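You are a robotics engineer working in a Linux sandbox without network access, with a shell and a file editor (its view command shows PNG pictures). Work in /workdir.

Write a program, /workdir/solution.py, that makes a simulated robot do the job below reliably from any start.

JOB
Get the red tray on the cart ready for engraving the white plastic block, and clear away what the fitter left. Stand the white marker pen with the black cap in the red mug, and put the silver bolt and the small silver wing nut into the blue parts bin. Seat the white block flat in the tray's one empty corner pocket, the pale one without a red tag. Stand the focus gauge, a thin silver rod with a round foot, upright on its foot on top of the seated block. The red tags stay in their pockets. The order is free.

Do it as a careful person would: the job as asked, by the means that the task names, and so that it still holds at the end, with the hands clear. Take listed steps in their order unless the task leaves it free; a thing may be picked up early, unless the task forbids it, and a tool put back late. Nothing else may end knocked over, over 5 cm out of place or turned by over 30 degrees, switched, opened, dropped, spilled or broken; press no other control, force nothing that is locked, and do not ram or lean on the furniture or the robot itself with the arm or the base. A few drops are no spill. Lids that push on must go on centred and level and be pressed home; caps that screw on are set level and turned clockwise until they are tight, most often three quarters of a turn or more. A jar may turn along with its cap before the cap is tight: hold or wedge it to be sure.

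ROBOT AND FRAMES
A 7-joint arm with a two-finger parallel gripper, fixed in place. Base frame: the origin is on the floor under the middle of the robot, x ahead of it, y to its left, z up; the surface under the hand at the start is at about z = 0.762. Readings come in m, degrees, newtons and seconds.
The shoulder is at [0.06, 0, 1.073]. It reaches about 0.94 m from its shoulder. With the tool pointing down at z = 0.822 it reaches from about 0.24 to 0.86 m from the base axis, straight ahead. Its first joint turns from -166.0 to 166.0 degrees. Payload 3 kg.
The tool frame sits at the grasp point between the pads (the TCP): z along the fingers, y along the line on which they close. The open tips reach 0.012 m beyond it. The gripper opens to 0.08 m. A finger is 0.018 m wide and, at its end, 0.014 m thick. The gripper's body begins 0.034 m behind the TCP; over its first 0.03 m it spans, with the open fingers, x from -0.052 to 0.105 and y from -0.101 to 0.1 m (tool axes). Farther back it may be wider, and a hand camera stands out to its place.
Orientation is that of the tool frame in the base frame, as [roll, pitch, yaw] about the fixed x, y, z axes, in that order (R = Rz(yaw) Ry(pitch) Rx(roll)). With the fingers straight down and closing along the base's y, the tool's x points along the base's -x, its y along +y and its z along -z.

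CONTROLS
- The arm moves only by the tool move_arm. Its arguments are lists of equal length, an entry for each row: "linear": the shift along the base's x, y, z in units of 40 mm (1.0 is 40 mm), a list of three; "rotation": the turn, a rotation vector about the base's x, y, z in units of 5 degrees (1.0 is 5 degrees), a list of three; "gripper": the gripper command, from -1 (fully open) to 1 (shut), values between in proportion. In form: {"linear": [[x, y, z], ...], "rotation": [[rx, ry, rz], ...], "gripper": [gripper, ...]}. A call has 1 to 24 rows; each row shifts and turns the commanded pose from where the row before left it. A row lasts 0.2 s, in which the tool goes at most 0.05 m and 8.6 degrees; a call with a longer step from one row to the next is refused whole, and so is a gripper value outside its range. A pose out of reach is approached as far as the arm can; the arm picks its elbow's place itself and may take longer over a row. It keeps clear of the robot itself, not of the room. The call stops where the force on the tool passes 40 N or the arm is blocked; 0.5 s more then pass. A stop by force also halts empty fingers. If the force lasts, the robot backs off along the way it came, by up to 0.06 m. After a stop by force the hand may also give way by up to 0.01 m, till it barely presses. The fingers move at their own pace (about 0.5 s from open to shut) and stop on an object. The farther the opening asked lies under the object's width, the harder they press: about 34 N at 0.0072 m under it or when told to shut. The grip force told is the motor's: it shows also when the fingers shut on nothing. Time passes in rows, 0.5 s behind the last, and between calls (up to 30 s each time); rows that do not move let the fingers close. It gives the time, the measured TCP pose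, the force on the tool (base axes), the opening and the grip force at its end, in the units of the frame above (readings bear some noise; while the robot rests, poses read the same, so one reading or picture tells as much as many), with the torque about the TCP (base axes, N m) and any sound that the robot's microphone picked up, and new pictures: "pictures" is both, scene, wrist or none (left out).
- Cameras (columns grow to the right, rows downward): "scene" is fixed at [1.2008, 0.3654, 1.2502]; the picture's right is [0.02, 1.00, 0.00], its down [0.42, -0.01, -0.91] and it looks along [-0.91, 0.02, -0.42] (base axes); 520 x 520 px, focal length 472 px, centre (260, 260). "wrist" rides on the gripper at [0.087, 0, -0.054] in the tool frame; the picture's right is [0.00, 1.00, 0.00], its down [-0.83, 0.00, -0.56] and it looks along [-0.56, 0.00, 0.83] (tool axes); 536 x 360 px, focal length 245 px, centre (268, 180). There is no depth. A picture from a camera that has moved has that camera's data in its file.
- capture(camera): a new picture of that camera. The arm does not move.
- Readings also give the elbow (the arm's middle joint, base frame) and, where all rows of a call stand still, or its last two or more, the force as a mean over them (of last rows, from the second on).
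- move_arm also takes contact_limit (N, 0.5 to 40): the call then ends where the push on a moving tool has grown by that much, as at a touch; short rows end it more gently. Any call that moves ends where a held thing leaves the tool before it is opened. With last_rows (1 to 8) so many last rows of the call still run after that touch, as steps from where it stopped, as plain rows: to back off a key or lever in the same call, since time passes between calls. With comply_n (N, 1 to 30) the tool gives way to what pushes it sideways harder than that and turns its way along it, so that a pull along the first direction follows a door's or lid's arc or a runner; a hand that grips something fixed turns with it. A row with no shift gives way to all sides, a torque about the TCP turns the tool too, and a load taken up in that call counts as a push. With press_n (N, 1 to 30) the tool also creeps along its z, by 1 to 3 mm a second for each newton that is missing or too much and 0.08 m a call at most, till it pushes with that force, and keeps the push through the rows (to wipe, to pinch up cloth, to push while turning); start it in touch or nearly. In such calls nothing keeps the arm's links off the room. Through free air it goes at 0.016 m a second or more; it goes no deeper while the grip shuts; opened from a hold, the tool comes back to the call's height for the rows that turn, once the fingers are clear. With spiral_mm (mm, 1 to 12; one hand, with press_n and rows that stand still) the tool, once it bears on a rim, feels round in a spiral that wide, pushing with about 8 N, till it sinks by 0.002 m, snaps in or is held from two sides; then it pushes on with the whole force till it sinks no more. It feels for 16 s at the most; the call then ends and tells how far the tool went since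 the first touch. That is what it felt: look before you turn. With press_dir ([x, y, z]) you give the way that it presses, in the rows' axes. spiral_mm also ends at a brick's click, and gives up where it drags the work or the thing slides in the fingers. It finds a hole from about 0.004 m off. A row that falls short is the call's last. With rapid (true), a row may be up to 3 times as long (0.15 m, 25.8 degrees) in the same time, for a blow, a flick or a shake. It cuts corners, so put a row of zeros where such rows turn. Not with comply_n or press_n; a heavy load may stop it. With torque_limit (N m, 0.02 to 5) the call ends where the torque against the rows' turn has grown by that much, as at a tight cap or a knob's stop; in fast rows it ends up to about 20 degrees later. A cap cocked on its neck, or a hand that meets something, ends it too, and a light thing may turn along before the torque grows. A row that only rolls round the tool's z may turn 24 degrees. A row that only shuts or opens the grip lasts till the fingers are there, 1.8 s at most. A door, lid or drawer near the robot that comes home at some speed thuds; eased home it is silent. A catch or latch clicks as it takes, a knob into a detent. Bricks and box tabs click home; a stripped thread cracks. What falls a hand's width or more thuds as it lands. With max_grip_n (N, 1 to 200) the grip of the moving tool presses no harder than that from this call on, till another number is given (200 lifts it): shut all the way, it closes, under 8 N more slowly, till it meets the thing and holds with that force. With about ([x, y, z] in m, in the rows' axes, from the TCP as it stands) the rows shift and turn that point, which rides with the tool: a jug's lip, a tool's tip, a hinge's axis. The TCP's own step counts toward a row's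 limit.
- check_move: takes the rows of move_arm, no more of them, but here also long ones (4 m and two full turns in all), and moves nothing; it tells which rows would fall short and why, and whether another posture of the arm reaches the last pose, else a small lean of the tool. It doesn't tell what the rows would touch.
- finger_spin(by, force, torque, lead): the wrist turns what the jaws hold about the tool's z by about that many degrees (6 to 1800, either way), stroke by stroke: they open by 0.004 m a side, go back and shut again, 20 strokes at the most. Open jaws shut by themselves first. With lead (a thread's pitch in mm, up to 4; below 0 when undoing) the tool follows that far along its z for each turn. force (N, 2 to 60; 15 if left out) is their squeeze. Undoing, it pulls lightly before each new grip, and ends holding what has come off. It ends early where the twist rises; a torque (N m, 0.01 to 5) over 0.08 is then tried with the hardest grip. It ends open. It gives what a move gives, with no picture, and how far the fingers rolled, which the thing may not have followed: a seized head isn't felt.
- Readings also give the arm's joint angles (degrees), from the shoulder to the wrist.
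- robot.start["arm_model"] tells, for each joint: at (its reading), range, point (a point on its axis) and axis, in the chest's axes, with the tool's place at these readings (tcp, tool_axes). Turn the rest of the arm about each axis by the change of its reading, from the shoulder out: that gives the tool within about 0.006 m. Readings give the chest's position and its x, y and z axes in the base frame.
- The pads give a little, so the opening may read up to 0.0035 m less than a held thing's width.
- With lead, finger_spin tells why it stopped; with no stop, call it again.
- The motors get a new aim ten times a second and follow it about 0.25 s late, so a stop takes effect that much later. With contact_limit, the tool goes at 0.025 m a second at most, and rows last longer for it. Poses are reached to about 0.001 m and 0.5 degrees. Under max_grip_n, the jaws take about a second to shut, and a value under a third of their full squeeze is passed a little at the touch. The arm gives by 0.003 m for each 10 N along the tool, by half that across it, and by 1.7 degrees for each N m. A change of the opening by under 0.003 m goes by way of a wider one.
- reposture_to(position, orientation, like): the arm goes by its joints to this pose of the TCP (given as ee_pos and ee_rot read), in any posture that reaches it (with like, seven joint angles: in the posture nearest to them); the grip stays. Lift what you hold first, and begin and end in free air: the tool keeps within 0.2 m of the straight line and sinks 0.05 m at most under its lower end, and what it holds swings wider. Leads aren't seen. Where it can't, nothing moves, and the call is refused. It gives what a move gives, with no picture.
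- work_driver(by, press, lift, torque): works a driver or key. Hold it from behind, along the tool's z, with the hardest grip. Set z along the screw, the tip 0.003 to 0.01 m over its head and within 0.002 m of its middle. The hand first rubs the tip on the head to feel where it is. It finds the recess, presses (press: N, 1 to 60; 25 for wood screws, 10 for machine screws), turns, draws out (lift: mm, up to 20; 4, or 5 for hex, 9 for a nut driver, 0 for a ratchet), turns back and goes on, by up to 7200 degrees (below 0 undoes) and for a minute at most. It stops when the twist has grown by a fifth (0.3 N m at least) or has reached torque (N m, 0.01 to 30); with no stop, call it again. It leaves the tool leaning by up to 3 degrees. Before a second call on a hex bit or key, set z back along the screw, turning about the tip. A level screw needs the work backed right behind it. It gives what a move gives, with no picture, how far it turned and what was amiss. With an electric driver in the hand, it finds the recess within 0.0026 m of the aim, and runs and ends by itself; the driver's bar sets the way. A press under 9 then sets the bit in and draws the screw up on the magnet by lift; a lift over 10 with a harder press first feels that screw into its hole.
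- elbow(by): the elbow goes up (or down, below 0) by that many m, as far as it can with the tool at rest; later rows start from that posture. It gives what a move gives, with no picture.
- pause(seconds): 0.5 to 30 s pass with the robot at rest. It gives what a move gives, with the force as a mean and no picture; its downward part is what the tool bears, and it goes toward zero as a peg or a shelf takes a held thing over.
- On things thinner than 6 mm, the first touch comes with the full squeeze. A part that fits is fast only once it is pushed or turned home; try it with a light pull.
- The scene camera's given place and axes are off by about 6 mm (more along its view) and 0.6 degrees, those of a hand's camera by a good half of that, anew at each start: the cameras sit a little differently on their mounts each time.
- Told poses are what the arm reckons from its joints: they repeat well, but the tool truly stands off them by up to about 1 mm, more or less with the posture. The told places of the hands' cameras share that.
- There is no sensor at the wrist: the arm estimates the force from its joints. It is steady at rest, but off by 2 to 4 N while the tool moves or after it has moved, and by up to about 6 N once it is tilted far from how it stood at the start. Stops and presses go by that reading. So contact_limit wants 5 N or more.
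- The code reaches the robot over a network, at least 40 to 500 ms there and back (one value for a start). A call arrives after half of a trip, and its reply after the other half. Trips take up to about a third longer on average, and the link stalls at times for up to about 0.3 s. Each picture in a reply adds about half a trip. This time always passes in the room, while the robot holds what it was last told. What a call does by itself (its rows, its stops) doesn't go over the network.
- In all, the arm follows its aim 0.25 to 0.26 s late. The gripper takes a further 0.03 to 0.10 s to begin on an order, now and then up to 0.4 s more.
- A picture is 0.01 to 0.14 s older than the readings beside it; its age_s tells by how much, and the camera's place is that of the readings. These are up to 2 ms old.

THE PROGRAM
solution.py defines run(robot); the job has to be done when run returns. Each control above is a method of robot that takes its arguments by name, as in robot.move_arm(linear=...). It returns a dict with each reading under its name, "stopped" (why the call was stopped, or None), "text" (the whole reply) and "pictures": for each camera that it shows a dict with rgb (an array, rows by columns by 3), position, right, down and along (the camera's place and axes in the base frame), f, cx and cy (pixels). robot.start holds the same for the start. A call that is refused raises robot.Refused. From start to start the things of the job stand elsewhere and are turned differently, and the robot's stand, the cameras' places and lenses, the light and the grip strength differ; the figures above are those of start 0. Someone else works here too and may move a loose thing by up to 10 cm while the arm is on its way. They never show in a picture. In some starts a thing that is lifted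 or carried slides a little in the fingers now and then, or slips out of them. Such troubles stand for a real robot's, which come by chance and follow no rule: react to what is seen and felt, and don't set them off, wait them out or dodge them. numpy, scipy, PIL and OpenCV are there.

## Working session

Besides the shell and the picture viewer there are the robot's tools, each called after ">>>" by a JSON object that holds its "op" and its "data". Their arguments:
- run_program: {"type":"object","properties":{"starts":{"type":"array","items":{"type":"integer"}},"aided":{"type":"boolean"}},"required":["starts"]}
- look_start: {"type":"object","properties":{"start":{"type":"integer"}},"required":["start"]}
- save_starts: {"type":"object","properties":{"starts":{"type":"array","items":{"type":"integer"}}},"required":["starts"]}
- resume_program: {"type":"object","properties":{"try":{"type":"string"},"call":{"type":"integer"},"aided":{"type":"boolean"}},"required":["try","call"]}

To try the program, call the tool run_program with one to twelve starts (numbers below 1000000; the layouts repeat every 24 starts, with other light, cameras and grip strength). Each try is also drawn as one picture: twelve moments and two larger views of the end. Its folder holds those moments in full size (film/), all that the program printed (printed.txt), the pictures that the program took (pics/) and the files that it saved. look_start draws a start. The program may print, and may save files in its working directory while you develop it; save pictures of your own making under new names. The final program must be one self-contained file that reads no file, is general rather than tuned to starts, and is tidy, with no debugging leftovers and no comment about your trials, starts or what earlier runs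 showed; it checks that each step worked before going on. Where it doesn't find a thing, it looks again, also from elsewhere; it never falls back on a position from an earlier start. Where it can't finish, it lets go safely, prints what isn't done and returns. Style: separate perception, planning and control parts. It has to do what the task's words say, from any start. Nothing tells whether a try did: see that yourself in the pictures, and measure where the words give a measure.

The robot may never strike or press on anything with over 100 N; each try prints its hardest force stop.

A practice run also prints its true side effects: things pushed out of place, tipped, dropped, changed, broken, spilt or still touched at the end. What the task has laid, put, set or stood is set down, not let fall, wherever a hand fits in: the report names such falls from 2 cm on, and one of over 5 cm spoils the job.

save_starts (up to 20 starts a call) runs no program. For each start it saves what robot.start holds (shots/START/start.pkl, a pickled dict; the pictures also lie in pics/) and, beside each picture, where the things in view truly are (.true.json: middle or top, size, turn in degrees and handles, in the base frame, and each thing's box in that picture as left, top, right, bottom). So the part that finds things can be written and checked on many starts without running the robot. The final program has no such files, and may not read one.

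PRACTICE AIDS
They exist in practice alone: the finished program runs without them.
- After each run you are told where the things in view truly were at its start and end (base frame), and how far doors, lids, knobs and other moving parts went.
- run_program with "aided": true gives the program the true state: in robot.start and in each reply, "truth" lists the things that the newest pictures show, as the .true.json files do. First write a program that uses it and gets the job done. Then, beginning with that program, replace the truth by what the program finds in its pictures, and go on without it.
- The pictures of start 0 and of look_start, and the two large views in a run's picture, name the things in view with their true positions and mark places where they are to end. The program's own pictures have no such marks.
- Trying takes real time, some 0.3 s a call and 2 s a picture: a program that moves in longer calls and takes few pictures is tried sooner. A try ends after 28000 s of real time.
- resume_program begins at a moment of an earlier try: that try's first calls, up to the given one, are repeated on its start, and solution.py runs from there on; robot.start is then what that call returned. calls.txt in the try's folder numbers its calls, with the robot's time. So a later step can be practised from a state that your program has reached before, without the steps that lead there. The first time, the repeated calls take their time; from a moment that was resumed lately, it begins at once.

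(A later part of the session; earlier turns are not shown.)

```bash
cd /workdir/dev; wc -l src/*.py wrap.py; cat build.sh; cat src/0_head.py src/1a_shapes.py
```

```text
  194 src/0_head.py
  166 src/1a_shapes.py
  308 src/1b_view.py
  148 src/1c_scene.py
  348 src/2_plan.py
  128 src/3_control.py
  298 src/4_job.py
   58 wrap.py
 1648 total
cd /workdir/dev
cat src/*.py > final.py
if [ "$1" = final ]; then cp final.py ../solution.py; else cat final.py wrap.py $1 > ../solution.py; fi
cd ..; python -c "import solution; print('ok', len(open('solution.py').readlines()))"; python -m pyflakes dev/final.py 2>/dev/null
"""Clears the red tray, seats the white block in it and stands the focus gauge on the block.

The parts, in order: geometry, perception, planning, control, and the job that joins them.
Lengths are in metres and angles in degrees. Poses are in the base frame unless said otherwise.
"""
from copy import copy
from dataclasses import dataclass, replace
from itertools import count, islice, product

import cv2
import numpy as np
from scipy.ndimage import map_coordinates
from scipy.spatial.transform import Rotation

HOMES = dict(bolt="bin", nut="bin", pen="mug", block="tray", gauge="block")


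class Trouble(Exception):
    """A step could not be planned or did not work."""


# ======================================================================================
# Geometry
# ======================================================================================

X, Y, Z = np.eye(3)
NONE = np.zeros(3)

CART_Z, PLATE_HEIGHT = 0.762, 0.010
TRAY_SIZE = (0.345, 0.2575, 0.007)
POCKET_SIZE = (0.0775, 0.0495, 0.003)
CORNER_POCKET = (0.124, 0.094)
BLOCK_SIZE = (0.072, 0.044, 0.015)
BIN_SIZE = (0.148, 0.233, 0.125)
BIN_FRONT_HEIGHT, BIN_FLOOR, BIN_LEDGE = 0.064, 0.004, 0.101
MUG_RADIUS, MUG_BORE, MUG_HEIGHT, MUG_FLOOR = 0.038, 0.034, 0.097, 0.009
PEN_LENGTH, PEN_RADIUS = 0.135, 0.009
FOOT_RADIUS, FOOT_HEIGHT = 0.013, 0.005
ROD_RADIUS, ROD_LENGTH, ROD_LEAN = 0.0027, 0.045, 5.3
TAB_SIZE = (0.0115, 0.007, 0.022)


def turn(axis, degrees):
    """The rotation matrix for a turn about an axis; several angles give several matrices."""
    return Rotation.from_rotvec(np.multiply.outer(degrees, axis), degrees=True).as_matrix()


def wrap(degrees):
    return (degrees + 180.0) % 360.0 - 180.0


def heading(vector):
    return np.degrees(np.arctan2(vector[1], vector[0]))


def unit(vectors):
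    return vectors / np.maximum(np.linalg.norm(vectors, axis=-1, keepdims=True), 1e-12)


class Pose:
    """A rigid placement that takes a point x to R x + p."""

    def __init__(self, p=(0.0, 0.0, 0.0), R=np.eye(3)):
        self.p = np.array(p, float)
        self.R = np.array(R, float)

    def __matmul__(self, other):
        return Pose(self.apply(other.p), self.R @ other.R)

    def apply(self, points):
        return np.asarray(points) @ self.R.T + self.p

    def local(self, points):
        return (np.asarray(points) - self.p) @ self.R

    def inverse(self):
        return Pose(-self.p @ self.R, self.R.T)

    def raised(self, height):
        return Pose(self.p + height * Z, self.R)

    def distance(self, other):
        return float(np.linalg.norm(self.p - other.p))

    def angle(self, other):
        return float(np.degrees(Rotation.from_matrix(self.R.T @ other.R).magnitude()))


def hand_turn(yaw, pitch=0.0, roll=0.0):
    """Fingers down and the camera facing the heading yaw; pitch raises the camera's side."""
    return turn(Z, yaw) @ turn(X, roll) @ np.diag([-1.0, 1.0, -1.0]) @ turn(Y, pitch)


class Box:
    def __init__(self, centre, size, R=np.eye(3)):
        self.pose, self.half = Pose(centre, R), np.array(size) / 2

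    def distance(self, points):
        beyond = np.abs(self.pose.local(points)) - self.half
        return np.linalg.norm(np.maximum(beyond, 0), axis=-1) + np.minimum(beyond.max(-1), 0)

    def surface(self, step):
        ticks = [np.linspace(-h, h, int(np.ceil(2 * h / step)) + 1) for h in self.half]
        grid = np.array(list(product(*ticks)))
        return self.pose.apply(grid[np.isclose(np.abs(grid), self.half).any(1)])


class Tube:
    """A cylinder about the z axis, solid unless it has a bore."""

    def __init__(self, radius, low, high, bore=None):
        self.radius, self.low, self.high, self.bore = radius, low, high, bore

    def distance(self, points):
        r = np.hypot(points[..., 0], points[..., 1])
        side = r - self.radius if self.bore is None else np.maximum(r - self.radius, self.bore - r)
        end = np.maximum(points[..., 2] - self.high, self.low - points[..., 2])
        return np.hypot(np.maximum(side, 0), np.maximum(end, 0)) + np.minimum(np.maximum(side, end), 0)

    def surface(self, step):
        angles = np.linspace(0, 2 * np.pi, int(np.ceil(2 * np.pi * self.radius / step)), endpoint=False)
        heights = np.linspace(self.low, self.high, int(np.ceil((self.high - self.low) / step)) + 1)
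        return np.array([(self.radius * np.cos(a), self.radius * np.sin(a), z) for a in angles for z in heights])


# The gauge's rod leans a little on its foot, and ends in a flat tab.
ROD = Pose(FOOT_HEIGHT * Z, turn(Y, -ROD_LEAN))
TAB = ROD @ Pose((ROD_LENGTH + TAB_SIZE[2] / 2) * Z)

# Block, pen and bolt have their origins in their middles, the others under their feet.
SOLIDS = {
    "bin": [Box((side * 0.0725, 0, 0.0625), (0.005, BIN_SIZE[1], BIN_SIZE[2])) for side in (-1, 1)] + [
        Box((0, 0.113, 0.0625), (BIN_SIZE[0], 0.007, BIN_SIZE[2])),
        Box((0, 0.108, 0.115), (BIN_SIZE[0], 0.017, 0.020)),
        Box((0, -0.114, BIN_FRONT_HEIGHT / 2), (BIN_SIZE[0], 0.010, BIN_FRONT_HEIGHT)),
        Box((0, 0, 0.006), (0.14, 0.22, 0.012))],
    "mug": [Tube(MUG_RADIUS, 0, MUG_HEIGHT, MUG_BORE), Box((0.057, 0, 0.052), (0.040, 0.012, 0.074))],
    "block": [Box(NONE, BLOCK_SIZE)],
    "gauge": [Tube(FOOT_RADIUS, 0, FOOT_HEIGHT), Box(ROD.apply(0.034 * Z), (*TAB_SIZE[:2], 0.066), ROD.R)],
    "pen": [Box(NONE, (PEN_LENGTH, 2 * PEN_RADIUS, 2 * PEN_RADIUS))],
    "bolt": [Box(NONE, (0.058, 0.010, 0.010)), Box((-0.0255, 0, 0), (0.007, 0.019, 0.017))],
    "nut": [Tube(0.007, 0, 0.009), Box((0, 0, 0.013), (0.038, 0.004, 0.012))],
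}

# The ways each thing can rest on a level floor, the usual one first.
LEVEL = Pose()
RESTS = {
    "tray": [LEVEL], "bin": [LEVEL], "mug": [LEVEL],
    "block": [Pose(BLOCK_SIZE[2] / 2 * Z)],
    "gauge": [LEVEL] + [Pose((0, side * 0.036, 0.013), turn(X, side * 98)) for side in (1, -1)],
    "pen": [Pose(PEN_RADIUS * Z)],
    "bolt": [Pose(0.007 * Z, turn(Y, 4)), Pose(0.029 * Z, turn(Y, -90))],
    "nut": [LEVEL, Pose(0.019 * Z, turn(X, 180)), Pose((0, 0.008, 0.0085), turn(X, 114))],
}
PEN_IN_MUG = [Pose(turn(X, lean)[2] @ (0, PEN_RADIUS, PEN_LENGTH / 2) * Z, turn(X, lean) @ turn(Y, end * 90))
              for lean in (14, 22, 30) for end in (1, -1)]

# The hand without its fingers, in the tool frame: palm, side box, camera with stalk, and wrist.
HAND_SOLIDS = [
    Box((0, 0, -0.047), (0.050, 0.203, 0.026)),
    Box((0, 0, -0.084), (0.064, 0.204, 0.048)),
    Box((0, 0.008, -0.120), (0.072, 0.190, 0.024)),
    Box((0, -0.045, -0.135), (0.072, 0.090, 0.040)),
    Box((-0.041, 0, -0.067), (0.022, 0.032, 0.046)),
    Box((0.097, 0, -0.070), (0.026, 0.026, 0.026), turn(Y, -34)),
    Box((0.058, 0, -0.086), (0.066, 0.012, 0.012), turn(Y, -22)),
    Tube(0.045, -0.25, -0.10),
]
FINGER_TIP, FINGER_WIDTH = 0.012, 0.018
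MAX_OPENING = 0.08
CAMERA_IN_TOOL = Pose((0.087, 0, -0.054), turn(Y, -34.3) @ turn(Z, 90))


def finger_solids(opening):
    """Both fingers at an opening, in the tool frame."""
    return [Box((0, side * (opening / 2 + y), z), size) for side in (-1, 1) for y, z, size in (
        (0.0075, 0.0, (FINGER_WIDTH, 0.015, 2 * FINGER_TIP)),
        (0.0160, -0.024, (0.022, 0.020, 0.024)))]


def knuckles(opening):
    """Where the fingers join the palm, in the tool frame."""
    return [Box((0, side * (opening / 2 + 0.02), -0.04), (0.03, 0.035, 0.02)) for side in (-1, 1)]


def finger_tips(opening):
    """The corners of both fingers' ends, in the tool frame."""
    return np.array([(x * FINGER_WIDTH / 2, side * y, FINGER_TIP)
                     for x, side, y in product((-1, 1), (-1, 1), (0.004, opening / 2 + 0.015))])


def surface(solids, step):
    return np.vstack([solid.surface(step) for solid in solids])



# ======================================================================================
# Perception
# ======================================================================================

RED, BLUE, DARK, PALE, PLAIN, METAL, BARE = range(7)


class Shape:
    """What a thing looks like: marks along its edges, and marks of a known colour.

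    A mark has a point, a tangent, two faces of which one must be turned to the camera, and two
    half-axes. These span the cross-section of a round part, whose outline shifts with the view.
    """

    def __init__(self, spacing, edge_kind="any"):
        self.spacing, self.edge_kind = spacing, edge_kind
        self.edges, self.spots, self.colours = np.zeros((0, 6, 3)), np.zeros((0, 6, 3)), np.zeros(0, int)

    @property
    def size(self):
        return np.linalg.norm(self.edges[:, 0], axis=1).max()

    def _add(self, parts, colour):
        marks = np.stack(np.broadcast_arrays(*parts), 1)
        if colour is None:
            self.edges = np.vstack([self.edges, marks])
        else:
            self.spots = np.vstack([self.spots, marks[::2]])
            self.colours = np.append(self.colours, [colour] * len(marks[::2]))
        return self

    def line(self, a, b, colour=None, faces=(NONE, NONE), half_axes=(NONE, NONE)):
        along = np.subtract(b, a)
        points = np.linspace(a, b, 2 * int(np.ceil(np.linalg.norm(along) / self.spacing)) + 1)[1::2]
        return self._add((points, unit(along), *faces, *half_axes), colour)

    def path(self, corners, colour=None):
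        for a, b in zip(corners, corners[1:]):
            self.line(a, b, colour)
        return self

    def rod(self, a, b, radius, colour=None, thin=None):
        """Both outlines of a round part, flattened along y if thin is given."""
        half_axes = (radius * unit(np.cross(np.subtract(b, a), Y)), (thin or radius) * Y)
        return self.line(a, b, colour, half_axes=half_axes).line(b, a, colour, half_axes=half_axes)

    def ring(self, centre, axis, radius, colour=None, on="rim"):
        """A circle round an axis, on a part's "side", on its "end", or on the "rim" between them."""
        count = max(8, int(2 * np.pi * radius / self.spacing))
        out = turn(axis, np.arange(count) * 360 / count) @ Y
        faces = (axis if on == "end" else out, out if on == "side" else axis)
        return self._add((centre + radius * out, np.cross(axis, out), *faces, NONE, NONE), colour)

    def box(self, pose, size):
        for (along, u, v), i, j in product(((X, Y, Z), (Y, Z, X), (Z, X, Y)), (-1, 1), (-1, 1)):
            ends = pose.apply((i * u + j * v + (-along, along)) * size / 2)
            self.line(*ends, faces=(i * pose.R @ u, j * pose.R @ v))
        return self


def trace(marks, R, p):
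    """For poses of marks in a camera's frame: their points, their normals in the picture, and weights.

    A weight is zero where the mark is turned away, and small where its line is seen end on.
    """
    points, tangents, face_a, face_b, half_a, half_b = marks.transpose(1, 2, 0).astype(p.dtype)
    eye = -np.einsum("ni,nij->nj", p, R)

    def towards_eye(vectors):
        return eye @ vectors - (points * vectors).sum(0)

    facing = np.maximum(towards_eye(face_a), towards_eye(face_b)) >= 0
    a, b = (towards_eye(np.cross(half, tangents, axis=0))[:, None] for half in (half_a, half_b))
    seen = R @ (points + (a * half_a + b * half_b) / (np.sqrt(a * a + b * b) + 1e-12)) + p[..., None]
    (x, y, z), (dx, dy, dz) = seen.transpose(1, 0, 2), (R @ tangents).transpose(1, 0, 2)
    normals = (dy * z - dz * y) + 1j * (dz * x - dx * z)
    lengths = abs(normals) + 1e-9
    return seen.transpose(0, 2, 1), normals / lengths, facing * lengths / np.sqrt(x * x + y * y + z * z)


def rectangle(centre, size):
    return centre + np.array([(1, 1, 0), (1, -1, 0), (-1, -1, 0), (-1, 1, 0), (1, 1, 0)]) * size / 2


def tray_shape(pocket=None):
    top = TRAY_SIZE[2] * Z
    shape = Shape(0.012, "red").path(rectangle(top, TRAY_SIZE))
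    shape.path(rectangle(top, (0.32, 0.08, 0)), RED).path(rectangle(top, (0.14, 0.22, 0)), RED)
    shape.path(rectangle(NONE, np.add(TRAY_SIZE, 0.04)), PLAIN)
    if pocket is not None:
        shape.spacing = 0.005
        shape.path(rectangle(top + (*pocket, 0), POCKET_SIZE))
    return shape


def bin_shape():
    x, y, z = BIN_SIZE[0] / 2, BIN_SIZE[1] / 2, BIN_SIZE[2]
    shape = Shape(0.012).path([(-x, -y, z), (-x, y, z), (x, y, z), (x, -y, z)])
    for along, height in ((-y, BIN_FRONT_HEIGHT), (-y + 0.008, BIN_FRONT_HEIGHT), (BIN_LEDGE, z)):
        shape.line((-x, along, height), (x, along, height))
    for side in (-1, 1):
        shape.line((side * x, -y, 0), (side * x, -y, z))
        shape.line((side * x, y, 0), (side * x, y, z), faces=(side * X, Y))
        shape.line((side * x, -y, 0), (side * x, y, 0), faces=(side * X, -Z))
        shape.line((-x, side * y, 0), (x, side * y, 0), faces=(side * Y, -Z))
    shape.path([(-0.066, -0.1, 0.11), (-0.066, 0.108, 0.118), (0.066, 0.108, 0.118), (0.066, -0.1, 0.11)], BLUE)
    return shape.path(rectangle(0.02 * Z, (0.124, 0.2, 0)), BLUE)


def mug_shape():
    rim = MUG_HEIGHT * Z
    shape = Shape(0.007).rod(NONE, rim, MUG_RADIUS).ring(NONE, -Z, MUG_RADIUS)
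    shape.ring(rim, Z, MUG_RADIUS).ring(rim, Z, MUG_BORE)
    handle = np.array([(0.040, 0, 0.083), (0.060, 0, 0.083), (0.071, 0, 0.070),
                       (0.071, 0, 0.034), (0.060, 0, 0.021), (0.040, 0, 0.021)])
    for a, b in zip(handle, handle[1:]):
        shape.rod(a, b, 0.005).line(a, b, RED)
    for height in (0.03, 0.07):
        shape.ring(height * Z, Z, MUG_RADIUS - 0.002, RED, on="side")
    return shape.ring(rim, Z, 0.02, PLAIN)


def block_shape():
    top = BLOCK_SIZE[2] / 2 * Z
    return Shape(0.004).box(LEVEL, BLOCK_SIZE).path(rectangle(top / 2, (0.06, 0.032, 0)), PALE)


def gauge_shape():
    rod, tab = ROD.apply([NONE, ROD_LENGTH * Z]), TAB.apply([-0.009 * Z, 0.009 * Z])
    shape = Shape(0.003, "metal").ring(NONE, -Z, FOOT_RADIUS).ring(FOOT_HEIGHT * Z, Z, FOOT_RADIUS)
    shape.rod(*rod, ROD_RADIUS).box(TAB, TAB_SIZE)
    shape.line(*rod, METAL).line(*tab, METAL).ring(FOOT_HEIGHT / 2 * Z, Z, 0.009, METAL)
    return shape.rod(0.02 * Z, tab[1], 0.014, BARE)


def pen_shape():
    plug, cap, end = -0.062 * X, 0.018 * X, PEN_LENGTH / 2 * X
    shape = Shape(0.004).rod(-end, cap, 0.0083).rod(cap, end, PEN_RADIUS)
    shape.ring(plug, X, 0.0083, on="side").ring(cap, X, PEN_RADIUS, on="side")
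    shape.ring(-end, -X, 0.0078).ring(end, X, 0.0075)
    return shape.rod(0.95 * plug, 0.6 * cap, 0.005, PALE).rod(1.4 * cap, 0.95 * end, 0.0055, DARK)


def bolt_shape():
    head, neck, tip = -0.029 * X, -0.0225 * X, 0.029 * X
    shape = Shape(0.003, "metal").rod(neck, tip, 0.0048).rod(head, neck, 0.009)
    shape.ring(head, -X, 0.0088).ring(neck, X, 0.009).ring(tip, X, 0.0045)
    shape.line(neck, tip, METAL).rod(head, neck, 0.0065, METAL)
    return shape.rod(0.6 * neck, tip, 0.009, BARE).line(1.2 * tip, 1.5 * tip, BARE)


def nut_shape():
    top = 0.009 * Z
    shape = Shape(0.002, "metal").rod(NONE, top, 0.0067).ring(NONE, -Z, 0.0075).ring(top, Z, 0.0058)
    shape.ring(NONE, -Z, 0.0033, on="end").ring(top, Z, 0.0033, on="end").ring(0.8 * top, Z, 0.0046, METAL)
    for side in (-1, 1):
        root, tip = np.array([(side * 0.008, 0, 0.008), (side * 0.0168, 0, 0.0168)])
        shape.rod(root, tip, 0.0033, thin=0.0018).line(root, tip, METAL).line(tip, root, METAL)
        shape.rod(1.4 * root, tip, 0.0075, BARE, thin=0.006).line(1.28 * tip, 1.7 * tip, BARE)
    return shape


SHAPES = dict(tray=tray_shape(), bin=bin_shape(), mug=mug_shape(), block=block_shape(),
              gauge=gauge_shape(), pen=pen_shape(), bolt=bolt_shape(), nut=nut_shape())
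```

```bash
cd /workdir/dev; cat src/1b_view.py
```

```text
def ramp(values, low, high):
    return np.clip((values - low) / (high - low), 0, 1)


def blur(image, sigma):
    if np.iscomplexobj(image):
        return blur(image.real, sigma) + 1j * blur(image.imag, sigma)
    return cv2.GaussianBlur(image, (0, 0), sigma)


def disc(radius):
    return cv2.getStructuringElement(cv2.MORPH_ELLIPSE, (2 * radius + 1,) * 2)


def sample(image, pixels):
    """An image's values between its pixels. Pixels are complex numbers: column + i row."""
    return map_coordinates(image, [pixels.imag, pixels.real], order=1, mode="nearest")


def edge_field(channels):
    """Squared gradients in units of the grain, as complex numbers: so an edge has no sign."""
    smooth = blur(channels, 0.7)
    gradient = cv2.Sobel(smooth, -1, 1, 0) + 1j * cv2.Sobel(smooth, -1, 0, 1)
    field = np.atleast_3d(gradient ** 2).mean(2)
    return field / (7 * np.quantile(abs(field), 0.4) + 30)


class View:
    """One picture, its camera, and the maps that shapes are matched against."""

    def __init__(self, picture, mount=LEVEL, covers=()):
        axes = np.column_stack([picture["right"], picture["down"], picture["along"]])
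        self.told = Pose(picture["position"], Rotation.from_matrix(axes).as_matrix())
        self.pose = self.told @ mount
        self.focal, self.centre = picture["f"], picture["cx"] - 0.5 + 1j * (picture["cy"] - 0.5)
        self.rgb = np.ascontiguousarray(picture["rgb"], np.uint8)
        self.clear = self._clear(covers)
        self.edges, self.colours = self._analyse()
        self.maps = {}

    def _clear(self, covers):
        """Which pixels show the scene: neither the rim, nor the solids that the points outline."""
        clear = np.pad(np.ones(np.subtract(self.rgb.shape[:2], 4), np.uint8), 2)
        for points in covers:
            pixels = self.pixels(self.pose.local(points))
            corners = np.column_stack([pixels.real, pixels.imag]).round().astype(np.int32)
            cv2.fillConvexPoly(clear, cv2.convexHull(corners), 0)
        return clear.astype(bool)

    def _analyse(self):
        """Edge fields of three kinds, and a map for each of the colours."""
        rgb = self.rgb.astype(np.float32)
        red, green, blue = smooth = blur(rgb, 0.6).transpose(2, 0, 1)
        redness = ramp((red - np.maximum(green, blue)) / (red + 10), 0.30, 0.55)
        blueness = ramp((blue - red) / (blue + 10), 0.15, 0.40)
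        light, plain = smooth.max(0), 1 - np.maximum(redness, blueness)

        # Metal is greyer than a coloured ground, once the tray's thin gaps are wiped out,
        # and lighter or darker than a grey one.
        per_metre = self.focal / (self.pose.p[2] - CART_Z)
        grey = 255 * (smooth.min(0) + 6) / (light + 12)
        grey = cv2.morphologyEx(grey, cv2.MORPH_OPEN, disc(int(np.clip(0.0011 * per_metre, 1, 3))))
        window = 2 * int(np.clip(0.022 * per_metre, 7, 50)) + 1
        grey_ground, light_ground, blue_ground = (cv2.medianBlur(image.astype(np.uint8), window).astype(np.float32)
                                                  for image in (grey, light, 255 * blueness))
        on_grey, on_blue = cv2.erode(ramp(grey, 120, 170), disc(2)), cv2.dilate(blueness, disc(2))
        even_ground = np.maximum(np.maximum(ramp(grey_ground, 120, 170), GATE) * plain, BLUEM * ramp(blue_ground, 120, 220))
        metal = np.maximum(ramp(grey - grey_ground, 12, 45), ramp(blur(abs(light - light_ground), 1.0), 6, 22) * even_ground)

        edges = dict(any=edge_field(rgb), red=edge_field(rgb[..., 0] - rgb[..., 1:].mean(2)))
        edges["metal"] = edges["any"] * (np.maximum(on_grey, BLUEW * on_blue) + 0.02) + edge_field(grey) * (1 - on_grey)
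        dark, pale = ramp(light, 120, 60) * plain, ramp(light, 60, 110) * plain
        return edges, np.dstack([redness, blueness, dark, pale, plain, metal, 1 - metal]).astype(np.float32)

    def pixels(self, points):
        """Where points in the camera's frame show in the picture."""
        return (points[..., 0] + 1j * points[..., 1]) * (self.focal / np.maximum(points[..., 2], 0.005)) + self.centre

    def index(self, points):
        """The same as indices into a flattened map; points outside the picture fall on its rim."""
        pixels, (rows, columns) = self.pixels(points), self.clear.shape
        return (np.clip(pixels.imag + 0.5, 0, rows - 1).astype(np.int32) * columns
                + np.clip(pixels.real + 0.5, 0, columns - 1).astype(np.int32))

    def sees(self, points):
        return self.clear.take(self.index(self.pose.local(points)))

    def faces(self, points, margin):
        """Which points lie in the field of view, or within a margin of it."""
        x, y, z = self.pose.local(points).T
        return np.maximum(abs(x) - z * self.centre.real / self.focal, abs(y) - z * self.centre.imag / self.focal) < margin

    def _ridges(self, kind):
        strength, across = abs(self.edges[kind]), np.exp(0.5j * np.angle(self.edges[kind]))
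        grid = np.add.outer(1j * np.arange(strength.shape[0]), np.arange(strength.shape[1]))
        crest = (strength >= sample(strength, grid + across)) & (strength > sample(strength, grid - across))
        return (crest * self.clear * self.edges[kind] / (strength + 1)).astype(np.complex64)

    def blurred(self, kind, miss, points):
        """Edge and colour maps that forgive a miss of so many metres at points in the camera's frame."""
        if kind not in self.maps:
            self.maps[kind] = self._ridges(kind)
        sigma = 2 ** int(np.clip(np.log2(1.4 * miss * self.focal / max(np.median(points[:, 2]), 0.05)), 0, 4))
        if (kind, sigma) not in self.maps:
            near = blur(self.maps[kind], sigma) * sigma * 2.5
            self.maps[kind, sigma] = near / np.maximum(abs(near), 1), blur(self.colours, sigma / 2)
        return self.maps[kind, sigma]

    def find_edges(self, shape, pose, span):
        """Seeks each edge point's edge across itself: gives pixels, normals and which were found."""
        points, normals, weights = (part[0] for part in trace(shape.edges, pose.R[None], pose.p[None]))
        pixels, steps = self.pixels(points), np.arange(-span - 0.25, span + 0.3, 0.25)
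        across = sample(self.edges[shape.edge_kind], pixels[:, None] + steps * normals[:, None])
        across *= normals[:, None].conj() ** 2
        strength = np.where(across.real > 0.6 * abs(across), across.real, 0)
        middle = strength[:, 1:-1]
        peaks = (middle >= strength[:, :-2]) & (middle > strength[:, 2:]) & (middle > 1)
        best = (peaks * middle ** 0.25 * np.exp(-(steps[1:-1] / span) ** 2)).argmax(1) + 1
        around = np.clip(best[:, None] + np.arange(-3, 4), 0, len(steps) - 1)
        crest = np.take_along_axis(strength, around, 1)
        crest = crest - crest.min(1, keepdims=True) + 1e-9
        shift = (steps[around] * crest).sum(1) / crest.sum(1)
        return pixels + shift * normals, normals, (weights > 0.2) & self.clear.take(self.index(points)) & peaks.any(1)


def rate(shape, views, R, p, miss, every=1):
    """For many poses of a shape: how well what is in sight of it matches, and the share in sight.

    A miss of so many metres is forgiven. Near views count for more than far ones.
    """
    by_colour = (shape.colours[:, None] == np.unique(shape.colours)).astype(np.float32)
    matched, edges_seen, share = np.zeros((3, len(p)))
    coloured, spots_seen = np.zeros((2, len(p), by_colour.shape[1]))
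    for view in views:
        rows = np.flatnonzero(view.faces(p, shape.size))
        if not len(rows):
            continue
        R_seen, p_seen = (view.pose.R.T @ R[rows]).astype(np.float32), view.pose.local(p[rows]).astype(np.float32)
        nearness = np.minimum(0.09 / (p_seen ** 2).sum(1), 2)[:, None]
        edges, colours = view.blurred(shape.edge_kind, miss, p_seen)

        points, normals, weights = trace(shape.edges[::every], R_seen, p_seen)
        at = view.index(points)
        seen = weights * view.clear.take(at)
        share[rows] = np.maximum(share[rows], seen.sum(1) / (weights.sum(1) + 1e-9))
        seen *= nearness
        matched[rows] += (np.maximum((edges.take(at) * normals.conj() ** 2).real, 0) * seen).sum(1)
        edges_seen[rows] += seen.sum(1)

        points, _, weights = trace(shape.spots, R_seen, p_seen)
        at = view.index(points)
        seen = weights * view.clear.take(at) * nearness
        coloured[rows] += (colours.take(at * colours.shape[2] + shape.colours) * seen) @ by_colour
        spots_seen[rows] += seen @ by_colour
    colour = ((coloured + 0.05) / (spots_seen + 0.1)).prod(1) ** (1 / min(by_colour.shape[1], 1.5))
    return matched / (edges_seen + 0.3) * (0.15 + 0.85 * colour), share


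def merit(match, share):
    return match * (0.3 + 0.7 * share)


def nudge(values):
    return Pose(values[:3], Rotation.from_rotvec(values[3:6], degrees=True).as_matrix())


def fit(shape, views, seen_from, spread, spans):
    """The values, of about the given spread, for which seen_from(view, values) lays a shape on its edges."""
    x, probes = np.zeros(len(spread)), np.vstack([np.zeros(len(spread)), 0.01 * np.eye(len(spread))])
    for span in np.repeat(spans, 2):
        misses = []
        for view in views:
            poses = [seen_from(view, values) for values in (x + probes) * spread]
            edges, normals, found = view.find_edges(shape, poses[0], span)
            points = trace(shape.edges, np.array([pose.R for pose in poses]), np.array([pose.p for pose in poses]))[0]
            misses.append(((view.pixels(points) - edges) * normals.conj()).real[:, found] / (0.4 * span))
        misses = np.hstack(misses)
        slopes, step = (misses[1:] - misses[0]) / 0.01, np.zeros(len(x))
        for _ in range(4):
            weighted = slopes / (1 + (misses[0] + step @ slopes) ** 2)
            step = -np.linalg.solve(weighted @ slopes.T + np.eye(len(x)), weighted @ misses[0] + x)
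        x += step
    return x * spread


def refine(shape, views, pose, frame, spread, spans=(2.5, 1.5)):
    """The pose, shifted along and turned about the axes of a frame till it fits the views."""
    def moved(values):
        return frame @ nudge(values) @ frame.inverse() @ pose
    return moved(fit(shape, views, lambda view, values: view.pose.inverse() @ moved(values), np.array(spread), spans))


def narrow_down(shape, views, place, grid, steps):
    """The best few poses: rates place(values) on a grid, then on ever finer ones round the best."""
    steps = np.array(steps, float)
    merits = np.concatenate([merit(*rate(shape, views, *place(part), 0.5 * steps[0], every=3))
                             for part in np.array_split(grid, len(grid) // 1500 + 1)])
    apart, moves = 1.6 * steps, np.array(list(product((-1, 0, 1), repeat=len(steps))))
    for count in (60, 25, 10, 4):
        best = []
        for i in np.argsort(-merits)[:30 * count]:
            if len(best) < count and not (abs(grid[best] - grid[i]) < apart).all(1).any():
                best.append(i)
        if count == 4:
            return [Pose(p, R) for R, p in zip(*place(grid[best]))]
        steps = steps / 2
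        grid = (grid[best, None] + moves * steps).reshape(-1, len(steps))
        merits = merit(*rate(shape, views, *place(grid), 0.6 * steps[0]))


@dataclass
class Sighting:
    pose: Pose
    match: float
    share: float

    @property
    def score(self):
        return merit(self.match, self.share)


GATE, BLUEW, BLUEM, POWER = 1, 0.0, 0.0, 0.01


def sighting(name, views, pose):
    """How well a pose holds up in each of the views: a true thing shows in all that can see it."""
    matches, shares = np.hstack([rate(SHAPES[name], [view], pose.R[None], pose.p[None], SEARCH_STEPS[name][0] / 8)
                                 for view in views])
    weights = (shares / [view.pose.distance(pose) for view in views]) ** 2 + 1e-9
    return Sighting(pose, np.average((matches + 0.02) ** POWER, weights=weights) ** (1 / POWER) - 0.02, shares.max())


SEARCH_STEPS = dict(tray=(0.03, 7.5), bin=(0.02, 10), mug=(0.014, 30), block=(0.009, 15), gauge=(0.006, 15),
                    pen=(0.009, 9), bolt=(0.006, 12), nut=(0.005, 20))
HALF_TURN_ALIKE = ("tray", "block", "nut")
MAIN_COLOURS = dict(block=PALE, pen=PALE, gauge=METAL, bolt=METAL, nut=METAL)

# How far a fit may shift and turn a thing: on its floor, propped up on something, and between the pads.
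SLIDING = (0.003, 0.003, 1e-5, 1e-3, 1e-3, 5)
PROPPED = (0.003, 0.003, 0.003, 5, 5, 5)
PIVOTING = (0.0015, 0.0005, 0.002, 0.3, 2, 0.3)
WIDE_SPANS = (4, 2.5, 1.5)


def hinted(name, views, points):
    """Which of the points show enough of a thing's main colour to be worth a closer search."""
    if name not in MAIN_COLOURS:
        return np.ones(len(points), bool)
    hints, looks = np.zeros((2, len(points)))
    for view in views:
        seen = view.pose.local(points)
        at = view.index(seen)
        colours = view.blurred(SHAPES[name].edge_kind, SEARCH_STEPS[name][0], seen)[1]
        hints += colours[..., MAIN_COLOURS[name]].take(at) * view.clear.take(at)
        looks += view.clear.take(at)
    return hints > 0.12 * looks


def search(name, views, centre, radius, floor, rest):
    """The best few sightings of a thing in one way of resting, within a radius. floor(points) gives heights."""
    shape, (step, turn_step) = SHAPES[name], SEARCH_STEPS[name]

    def place(values):
        R = turn(Z, values[:, 2])
        return R @ rest.R, np.column_stack([values[:, :2], floor(values)]) + R @ rest.p

    ticks = np.arange(-radius, radius + step / 2, step)
    places = np.array([(x, y, 0) for x in ticks for y in ticks if np.hypot(x, y) <= radius]) + centre * (1, 1, 0)
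    places = places[hinted(name, views, places + np.outer(floor(places) + rest.p[2], Z))]
    if not len(places):
        return []
    yaws = np.arange(0, 180 if name in HALF_TURN_ALIKE and abs(rest.R[2, 2]) > 0.99 else 360, turn_step)
    grid = (places[:, None] + np.outer(yaws, Z)).reshape(-1, 3)
    return [sighting(name, views, refine(shape, views, pose, Pose(pose.p), SLIDING))
            for pose in narrow_down(shape, views, place, grid, (step, step, turn_step))]


def find_in_hand(name, view, tool, in_tool):
    """Where a held thing is now, in the tool frame: it may have slid out a little, and pivoted between the pads."""
    def place(values):
        R = turn(Y, values[:, 1])
        return tool.R @ R @ in_tool.R, tool.apply(R @ in_tool.p + np.outer(values[:, 0], Z))

    def slide_and_pivot(found):
        moved = tool.inverse() @ found.pose @ in_tool.inverse()
        return np.array([moved.p[2], np.degrees(np.arcsin(moved.R[0, 2]))])

    def likelihood(found):
        return found.score / (1 + np.sum((slide_and_pivot(found) / (0.02, 25)) ** 2))

    shape, grid = SHAPES[name], np.array(list(product(np.arange(-0.004, 0.013, 0.002), range(-36, 37, 3))))
    found = [sighting(name, [view], refine(shape, [view], pose, tool, PIVOTING, WIDE_SPANS))
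             for pose in [tool @ in_tool] + narrow_down(shape, [view], place, grid, (0.002, 3))]
    change = slide_and_pivot(max(found, key=likelihood))
    slide, pivot = change * (abs(change) > (0.002, 2.5))
    return Pose(slide * Z, turn(Y, pivot)) @ in_tool


def calibrate(views, tray, pocket):
    """How the wrist camera truly sits on its mount, and the tray's pose, from several views of the tray."""
    def seen_from(view, values):
        return (view.told @ nudge(values[:6])).inverse() @ tray @ nudge(values[6:])

    spread = np.array([0.004] * 3 + [0.5] * 3 + [0.01, 0.01, 1e-4, 0.01, 0.01, 2])
    values = fit(tray_shape(pocket), views, seen_from, spread, (9, 5, 2.5, 1.5))
    return nudge(values[:6]), tray @ nudge(values[6:])
```

```bash
cd /workdir/dev; cat src/1c_scene.py wrap.py
```

```text
class Scene:
    """What is known of the things on the cart, and what pictures say about them."""

    # The scores from which a sighting in close views is believed; the surest things come first.
    SURE = dict(tray=0.45, bin=0.30, mug=0.20, block=0.58, pen=0.45, gauge=0.33, bolt=0.33, nut=0.30)

    def __init__(self):
        self.things = {}
        self.leads = {}
        self.corner = None

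    def pose_of(self, name):
        if name not in self.things:
            raise Trouble(f"the {name} was not found")
        return self.things[name]

    @property
    def pocket(self):
        return self.pose_of("tray") @ Pose((*self.corner, TRAY_SIZE[2] - POCKET_SIZE[2]))

    def doubt(self, name):
        """Asks for a new look at a thing before the work goes on."""
        if name in self.things:
            self.leads[name] = [self.things[name].p]

    def over(self, name, size, points):
        """Which points lie over or under the outline of a box-like thing."""
        if name not in self.things:
            return np.zeros(points.shape[:-1], bool)
        thing = self.things[name]
        offsets = (points[..., :2] - thing.p[:2]) @ thing.R[:2, :2]
        return (abs(offsets) < np.divide(size[:2], 2)).all(-1)

    def floor(self, points, name):
        """The heights on which a thing would rest at these places."""
        heights = np.full(len(points), CART_Z)
        if name in HOMES:
            heights[self.over("tray", TRAY_SIZE, points)] += TRAY_SIZE[2]
            heights[self.over("bin", BIN_SIZE, points)] += BIN_FLOOR
            if name == "block":
                heights[np.linalg.norm(points[:, :2] - self.pocket.p[:2], axis=1) < 0.004] = self.pocket.p[2]
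            elif "block" in self.things:
                heights[self.over("block", BLOCK_SIZE, points)] = self.things["block"].p[2] + BLOCK_SIZE[2] / 2
        return heights

    def gaps(self, points, ignore=()):
        """How far each point is from the known things, up to 0.1."""
        gaps = np.full(len(points), 0.1)
        for name, thing in self.things.items():
            if name in SOLIDS and name not in ignore:
                near = np.linalg.norm(points - thing.p, axis=1) < SHAPES[name].size + 0.1
                if near.any():
                    local = thing.local(points[near])
                    gaps[near] = np.min([gaps[near]] + [solid.distance(local) for solid in SOLIDS[name]], 0)
        return gaps

    def hidden(self, target, sights, name):
        """From 0 to 1, how much other things are in the way of looking at a point from these directions."""
        rays = target + sights[:, None] * np.arange(0.035, 0.25, 0.006)[:, None]
        return ramp(self.gaps(rays.reshape(-1, 3), (name,)).reshape(len(sights), -1).min(1), 0.025, 0.003)

    def is_home(self, name, pose=None):
        """Whether a thing, at its known pose or at the given one, is where the job wants it."""
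        pose, home = pose or self.things.get(name), self.things.get(HOMES[name])
        if pose is None or home is None:
            return False
        if name == "pen":
            return np.hypot(*(pose.p - home.p)[:2]) < MUG_BORE and abs(pose.R[2, 0]) > 0.75
        if name == "block":
            corners = self.pocket.local(pose.apply(rectangle(-BLOCK_SIZE[2] / 2 * Z, BLOCK_SIZE)))
            return (abs(corners) < (POCKET_SIZE[0] / 2 + 0.0005, POCKET_SIZE[1] / 2 + 0.0005, 0.002)).all()
        if name == "gauge":
            return (self.is_home("block") and pose.R[2, 2] > 0.97
                    and self.over("block", np.subtract(BLOCK_SIZE, FOOT_RADIUS), pose.p))
        return self.over("bin", BIN_SIZE, pose.p)

    def _taken(self, name, pose):
        """Whether another thing is known to be there."""
        if name not in HOMES:
            return False
        middle = pose.apply(SHAPES[name].edges[:, 0]).mean(0)
        return self.gaps(middle[None], (name, "bin"))[0] < 0.002

    def sightings(self, name, views, centre, radius, any_rest=False):
        """Where a thing may be near a centre, the likeliest first."""
        def floor(points):
            return self.floor(points, name)

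        usual, *unusual = RESTS[name]
        found = search(name, views, centre, radius, floor, usual)
        if any_rest and name in HOMES:
            for rest in unusual + [rest.raised(PLATE_HEIGHT) for rest in RESTS[name]]:
                found += [Sighting(one.pose, 0.9 * one.match, one.share)
                          for one in search(name, views, centre, radius, floor, rest)]
        mug = self.things.get("mug")
        if any_rest and name == "pen" and mug and np.hypot(*(mug.p - centre)[:2]) < radius:
            for rest in PEN_IN_MUG:
                found += search(name, views, mug.p, 0.02, lambda points: floor(points) + MUG_FLOOR, rest)
        return sorted((one for one in found if not self._taken(name, one.pose)), key=lambda one: -one.score)

    def belief(self, name, found):
        """1 or more for a sighting to be believed. It takes less where the thing is expected."""
        expected = name in self.things and self.things[name].distance(found.pose) < 0.04
        return found.score / self.SURE[name] / (0.65 if expected else 1)

    def settled(self, name, views, found):
        """The sightings, and better ones where a thing is propped up on an edge or on another thing."""
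        for one in found[:3]:
            propped = sighting(name, views, refine(SHAPES[name], views, one.pose, Pose(one.pose.p), PROPPED, WIDE_SPANS))
            found = found + [Sighting(propped.pose, 0.85 * propped.match, propped.share)]
        return found

    def best_sighting(self, name, views, centre, radius):
        """The sighting in close views that is most to be believed, if there is any."""
        found = self.sightings(name, views, centre, radius, any_rest=True)
        if name in HOMES:
            found = self.settled(name, views, found)
        return max(found, key=lambda one: self.belief(name, one), default=None)

    def note_tray(self, views, tray):
        """Fixes the tray's pose and its empty corner pocket. Gives the camera's true seat on its mount."""
        def paleness(corner):
            points = tray.apply(np.vstack([rectangle((*corner, 0.004), np.multiply(POCKET_SIZE, scale))
                                           for scale in (0.3, 0.6)]))
            pale = [view.colours[..., PALE].take(view.index(view.pose.local(points)))[view.sees(points)] for view in views]
            return np.concatenate(pale + [[0]]).mean()

        corner = None
        for _ in range(2):
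            mount, tray = calibrate(views, tray, corner)
            for view in views:
                view.pose = view.told @ mount
            corner = max(product(*np.outer(CORNER_POCKET, (1, -1))), key=paleness)
        if paleness(corner) < 0.6:
            raise Trouble("the tray shows no empty corner pocket")
        self.things["tray"], self.corner = tray, corner
        return mount

    def seems_moved(self, name, view):
        """Whether a picture speaks against the known pose of a thing."""
        pose = self.things[name]
        here = sighting(name, [view], refine(SHAPES[name], [view], pose, Pose(pose.p), SLIDING))
        sight = unit(view.pose.p - pose.p)
        if here.share < 0.25 or self.hidden(pose.p, sight[None], name)[0] > 0.5:
            return False
        return here.match < 0.6 * self.SURE[name] or here.pose.distance(pose) > 0.004


# ---- dev logging ----
import pickle as _pk, time as _t
_N={'marker pen':'pen','red mug':'mug','bolt':'bolt','parts bin':'bin','wing nut':'nut','white plastic block':'block','focus gauge':'gauge','red tray corner pocket':'pocket'}
_MID=dict(bin=(0,0,.0625),mug=(.0195,0,.0485),block=(0,0,0),gauge=(0,0,.036),pen=(0,0,0),bolt=(0,0,.0015),nut=(0,0,.0095))
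_L=dict(pics=[],events=[]); _T={}; _V=[]
_P=lambda p:(p.p.copy(),p.R.copy())
def _err(n,pose):
    if n not in _T: return '?'
    return f"{np.linalg.norm(pose.apply(_MID[n])-_T[n]['centre'])*1000:.0f}"
def _ev(kind,scene,**k): _L['events'].append(dict(kind=kind,things={n:_P(p) for n,p in scene.things.items()},corner=scene.corner,truth=dict(_T),**k))
def _picture(s,camera):
    s._read(s.robot.pause(seconds=0.5)); r=s.robot.capture(camera=camera)
    _T.update({_N[x['name']]:x for x in r.get('truth',[]) if x['name'] in _N})
    return r['pictures'][camera]
Arm.picture=_picture
_view=Scout.view
def _v(s,picture,load=None):
    v=_view(s,picture,load); v.idx=len(_L['pics'])
    _L['pics'].append(dict(picture=picture,tool=_P(s.arm.pose),opening=s.arm.opening,load=load and (load.name,_P(load.in_tool),load.width))); _L['mount']=_P(s.mount)
    return v
Scout.view=_v
_bs=Scene.best_sighting
def _b(s,name,views,centre,radius):
    f=_bs(s,name,views,centre,radius)
    _ev('inspect',s,name=name,idx=[v.idx for v in views],centre=centre,result=f and (_P(f.pose),f.score))
    print(f"<{name} {f.score:.2f} e{_err(name,f.pose)}"+(f" t{np.degrees(np.arccos(np.clip(f.pose.R[2,2],-1,1))):.0f}" if f.pose.R[2,2]<.995 else '')+'>' if f else f'<{name} none>',end='')
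    return f
Scene.best_sighting=_b
_sm=Scene.seems_moved
def _s(s,name,view):
    m=_sm(s,name,view); _ev('confirm',s,name=name,idx=[view.idx],result=m)
    if m: print(f'[doubt {name} e{_err(name,s.things[name])}]',end='')
    return m
Scene.seems_moved=_s
_fh=find_in_hand
def find_in_hand(name,view,tool,in_tool):
    r=_fh(name,view,tool,in_tool); _L['events'].append(dict(kind='hand',name=name,idx=[view.idx],prior=_P(in_tool),result=_P(r),truth=dict(_T)))
    print(f'(hand {name} d{r.distance(in_tool)*1000:.1f} a{r.angle(in_tool):.1f} e{_err(name,tool@in_tool)}>{_err(name,tool@r)})',end='')
    return r
_nt=Scene.note_tray
def _n(s,views,tray):
    m=_nt(s,views,tray); _ev('tray',s,name='tray',idx=[v.idx for v in views])
    if 'pocket' in _T: print('pocket',((s.pocket.p-_T['pocket']['top'])*1000).round(1),end=' ')
    return m
Scene.note_tray=_n
_pick=Handler.pick
def _p(s,g):
    print(f"\nPICK {g.load.name} w{g.load.width*1000:.0f} p{np.degrees(np.arcsin(g.tool.R[2,0])):.0f}",end=' '); return _pick(s,g)
Handler.pick=_p
_rp=Arm.reposture
def _r(s,*a): print('REPOSTURE',end=' '); return _rp(s,*a)
Arm.reposture=_r
_run=run
def run(robot):
    try: _run(robot)
    finally: _pk.dump(_L,open('log.pkl','wb')); print('pics',len(_L['pics']),'cpu',round(_t.process_time()))
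```

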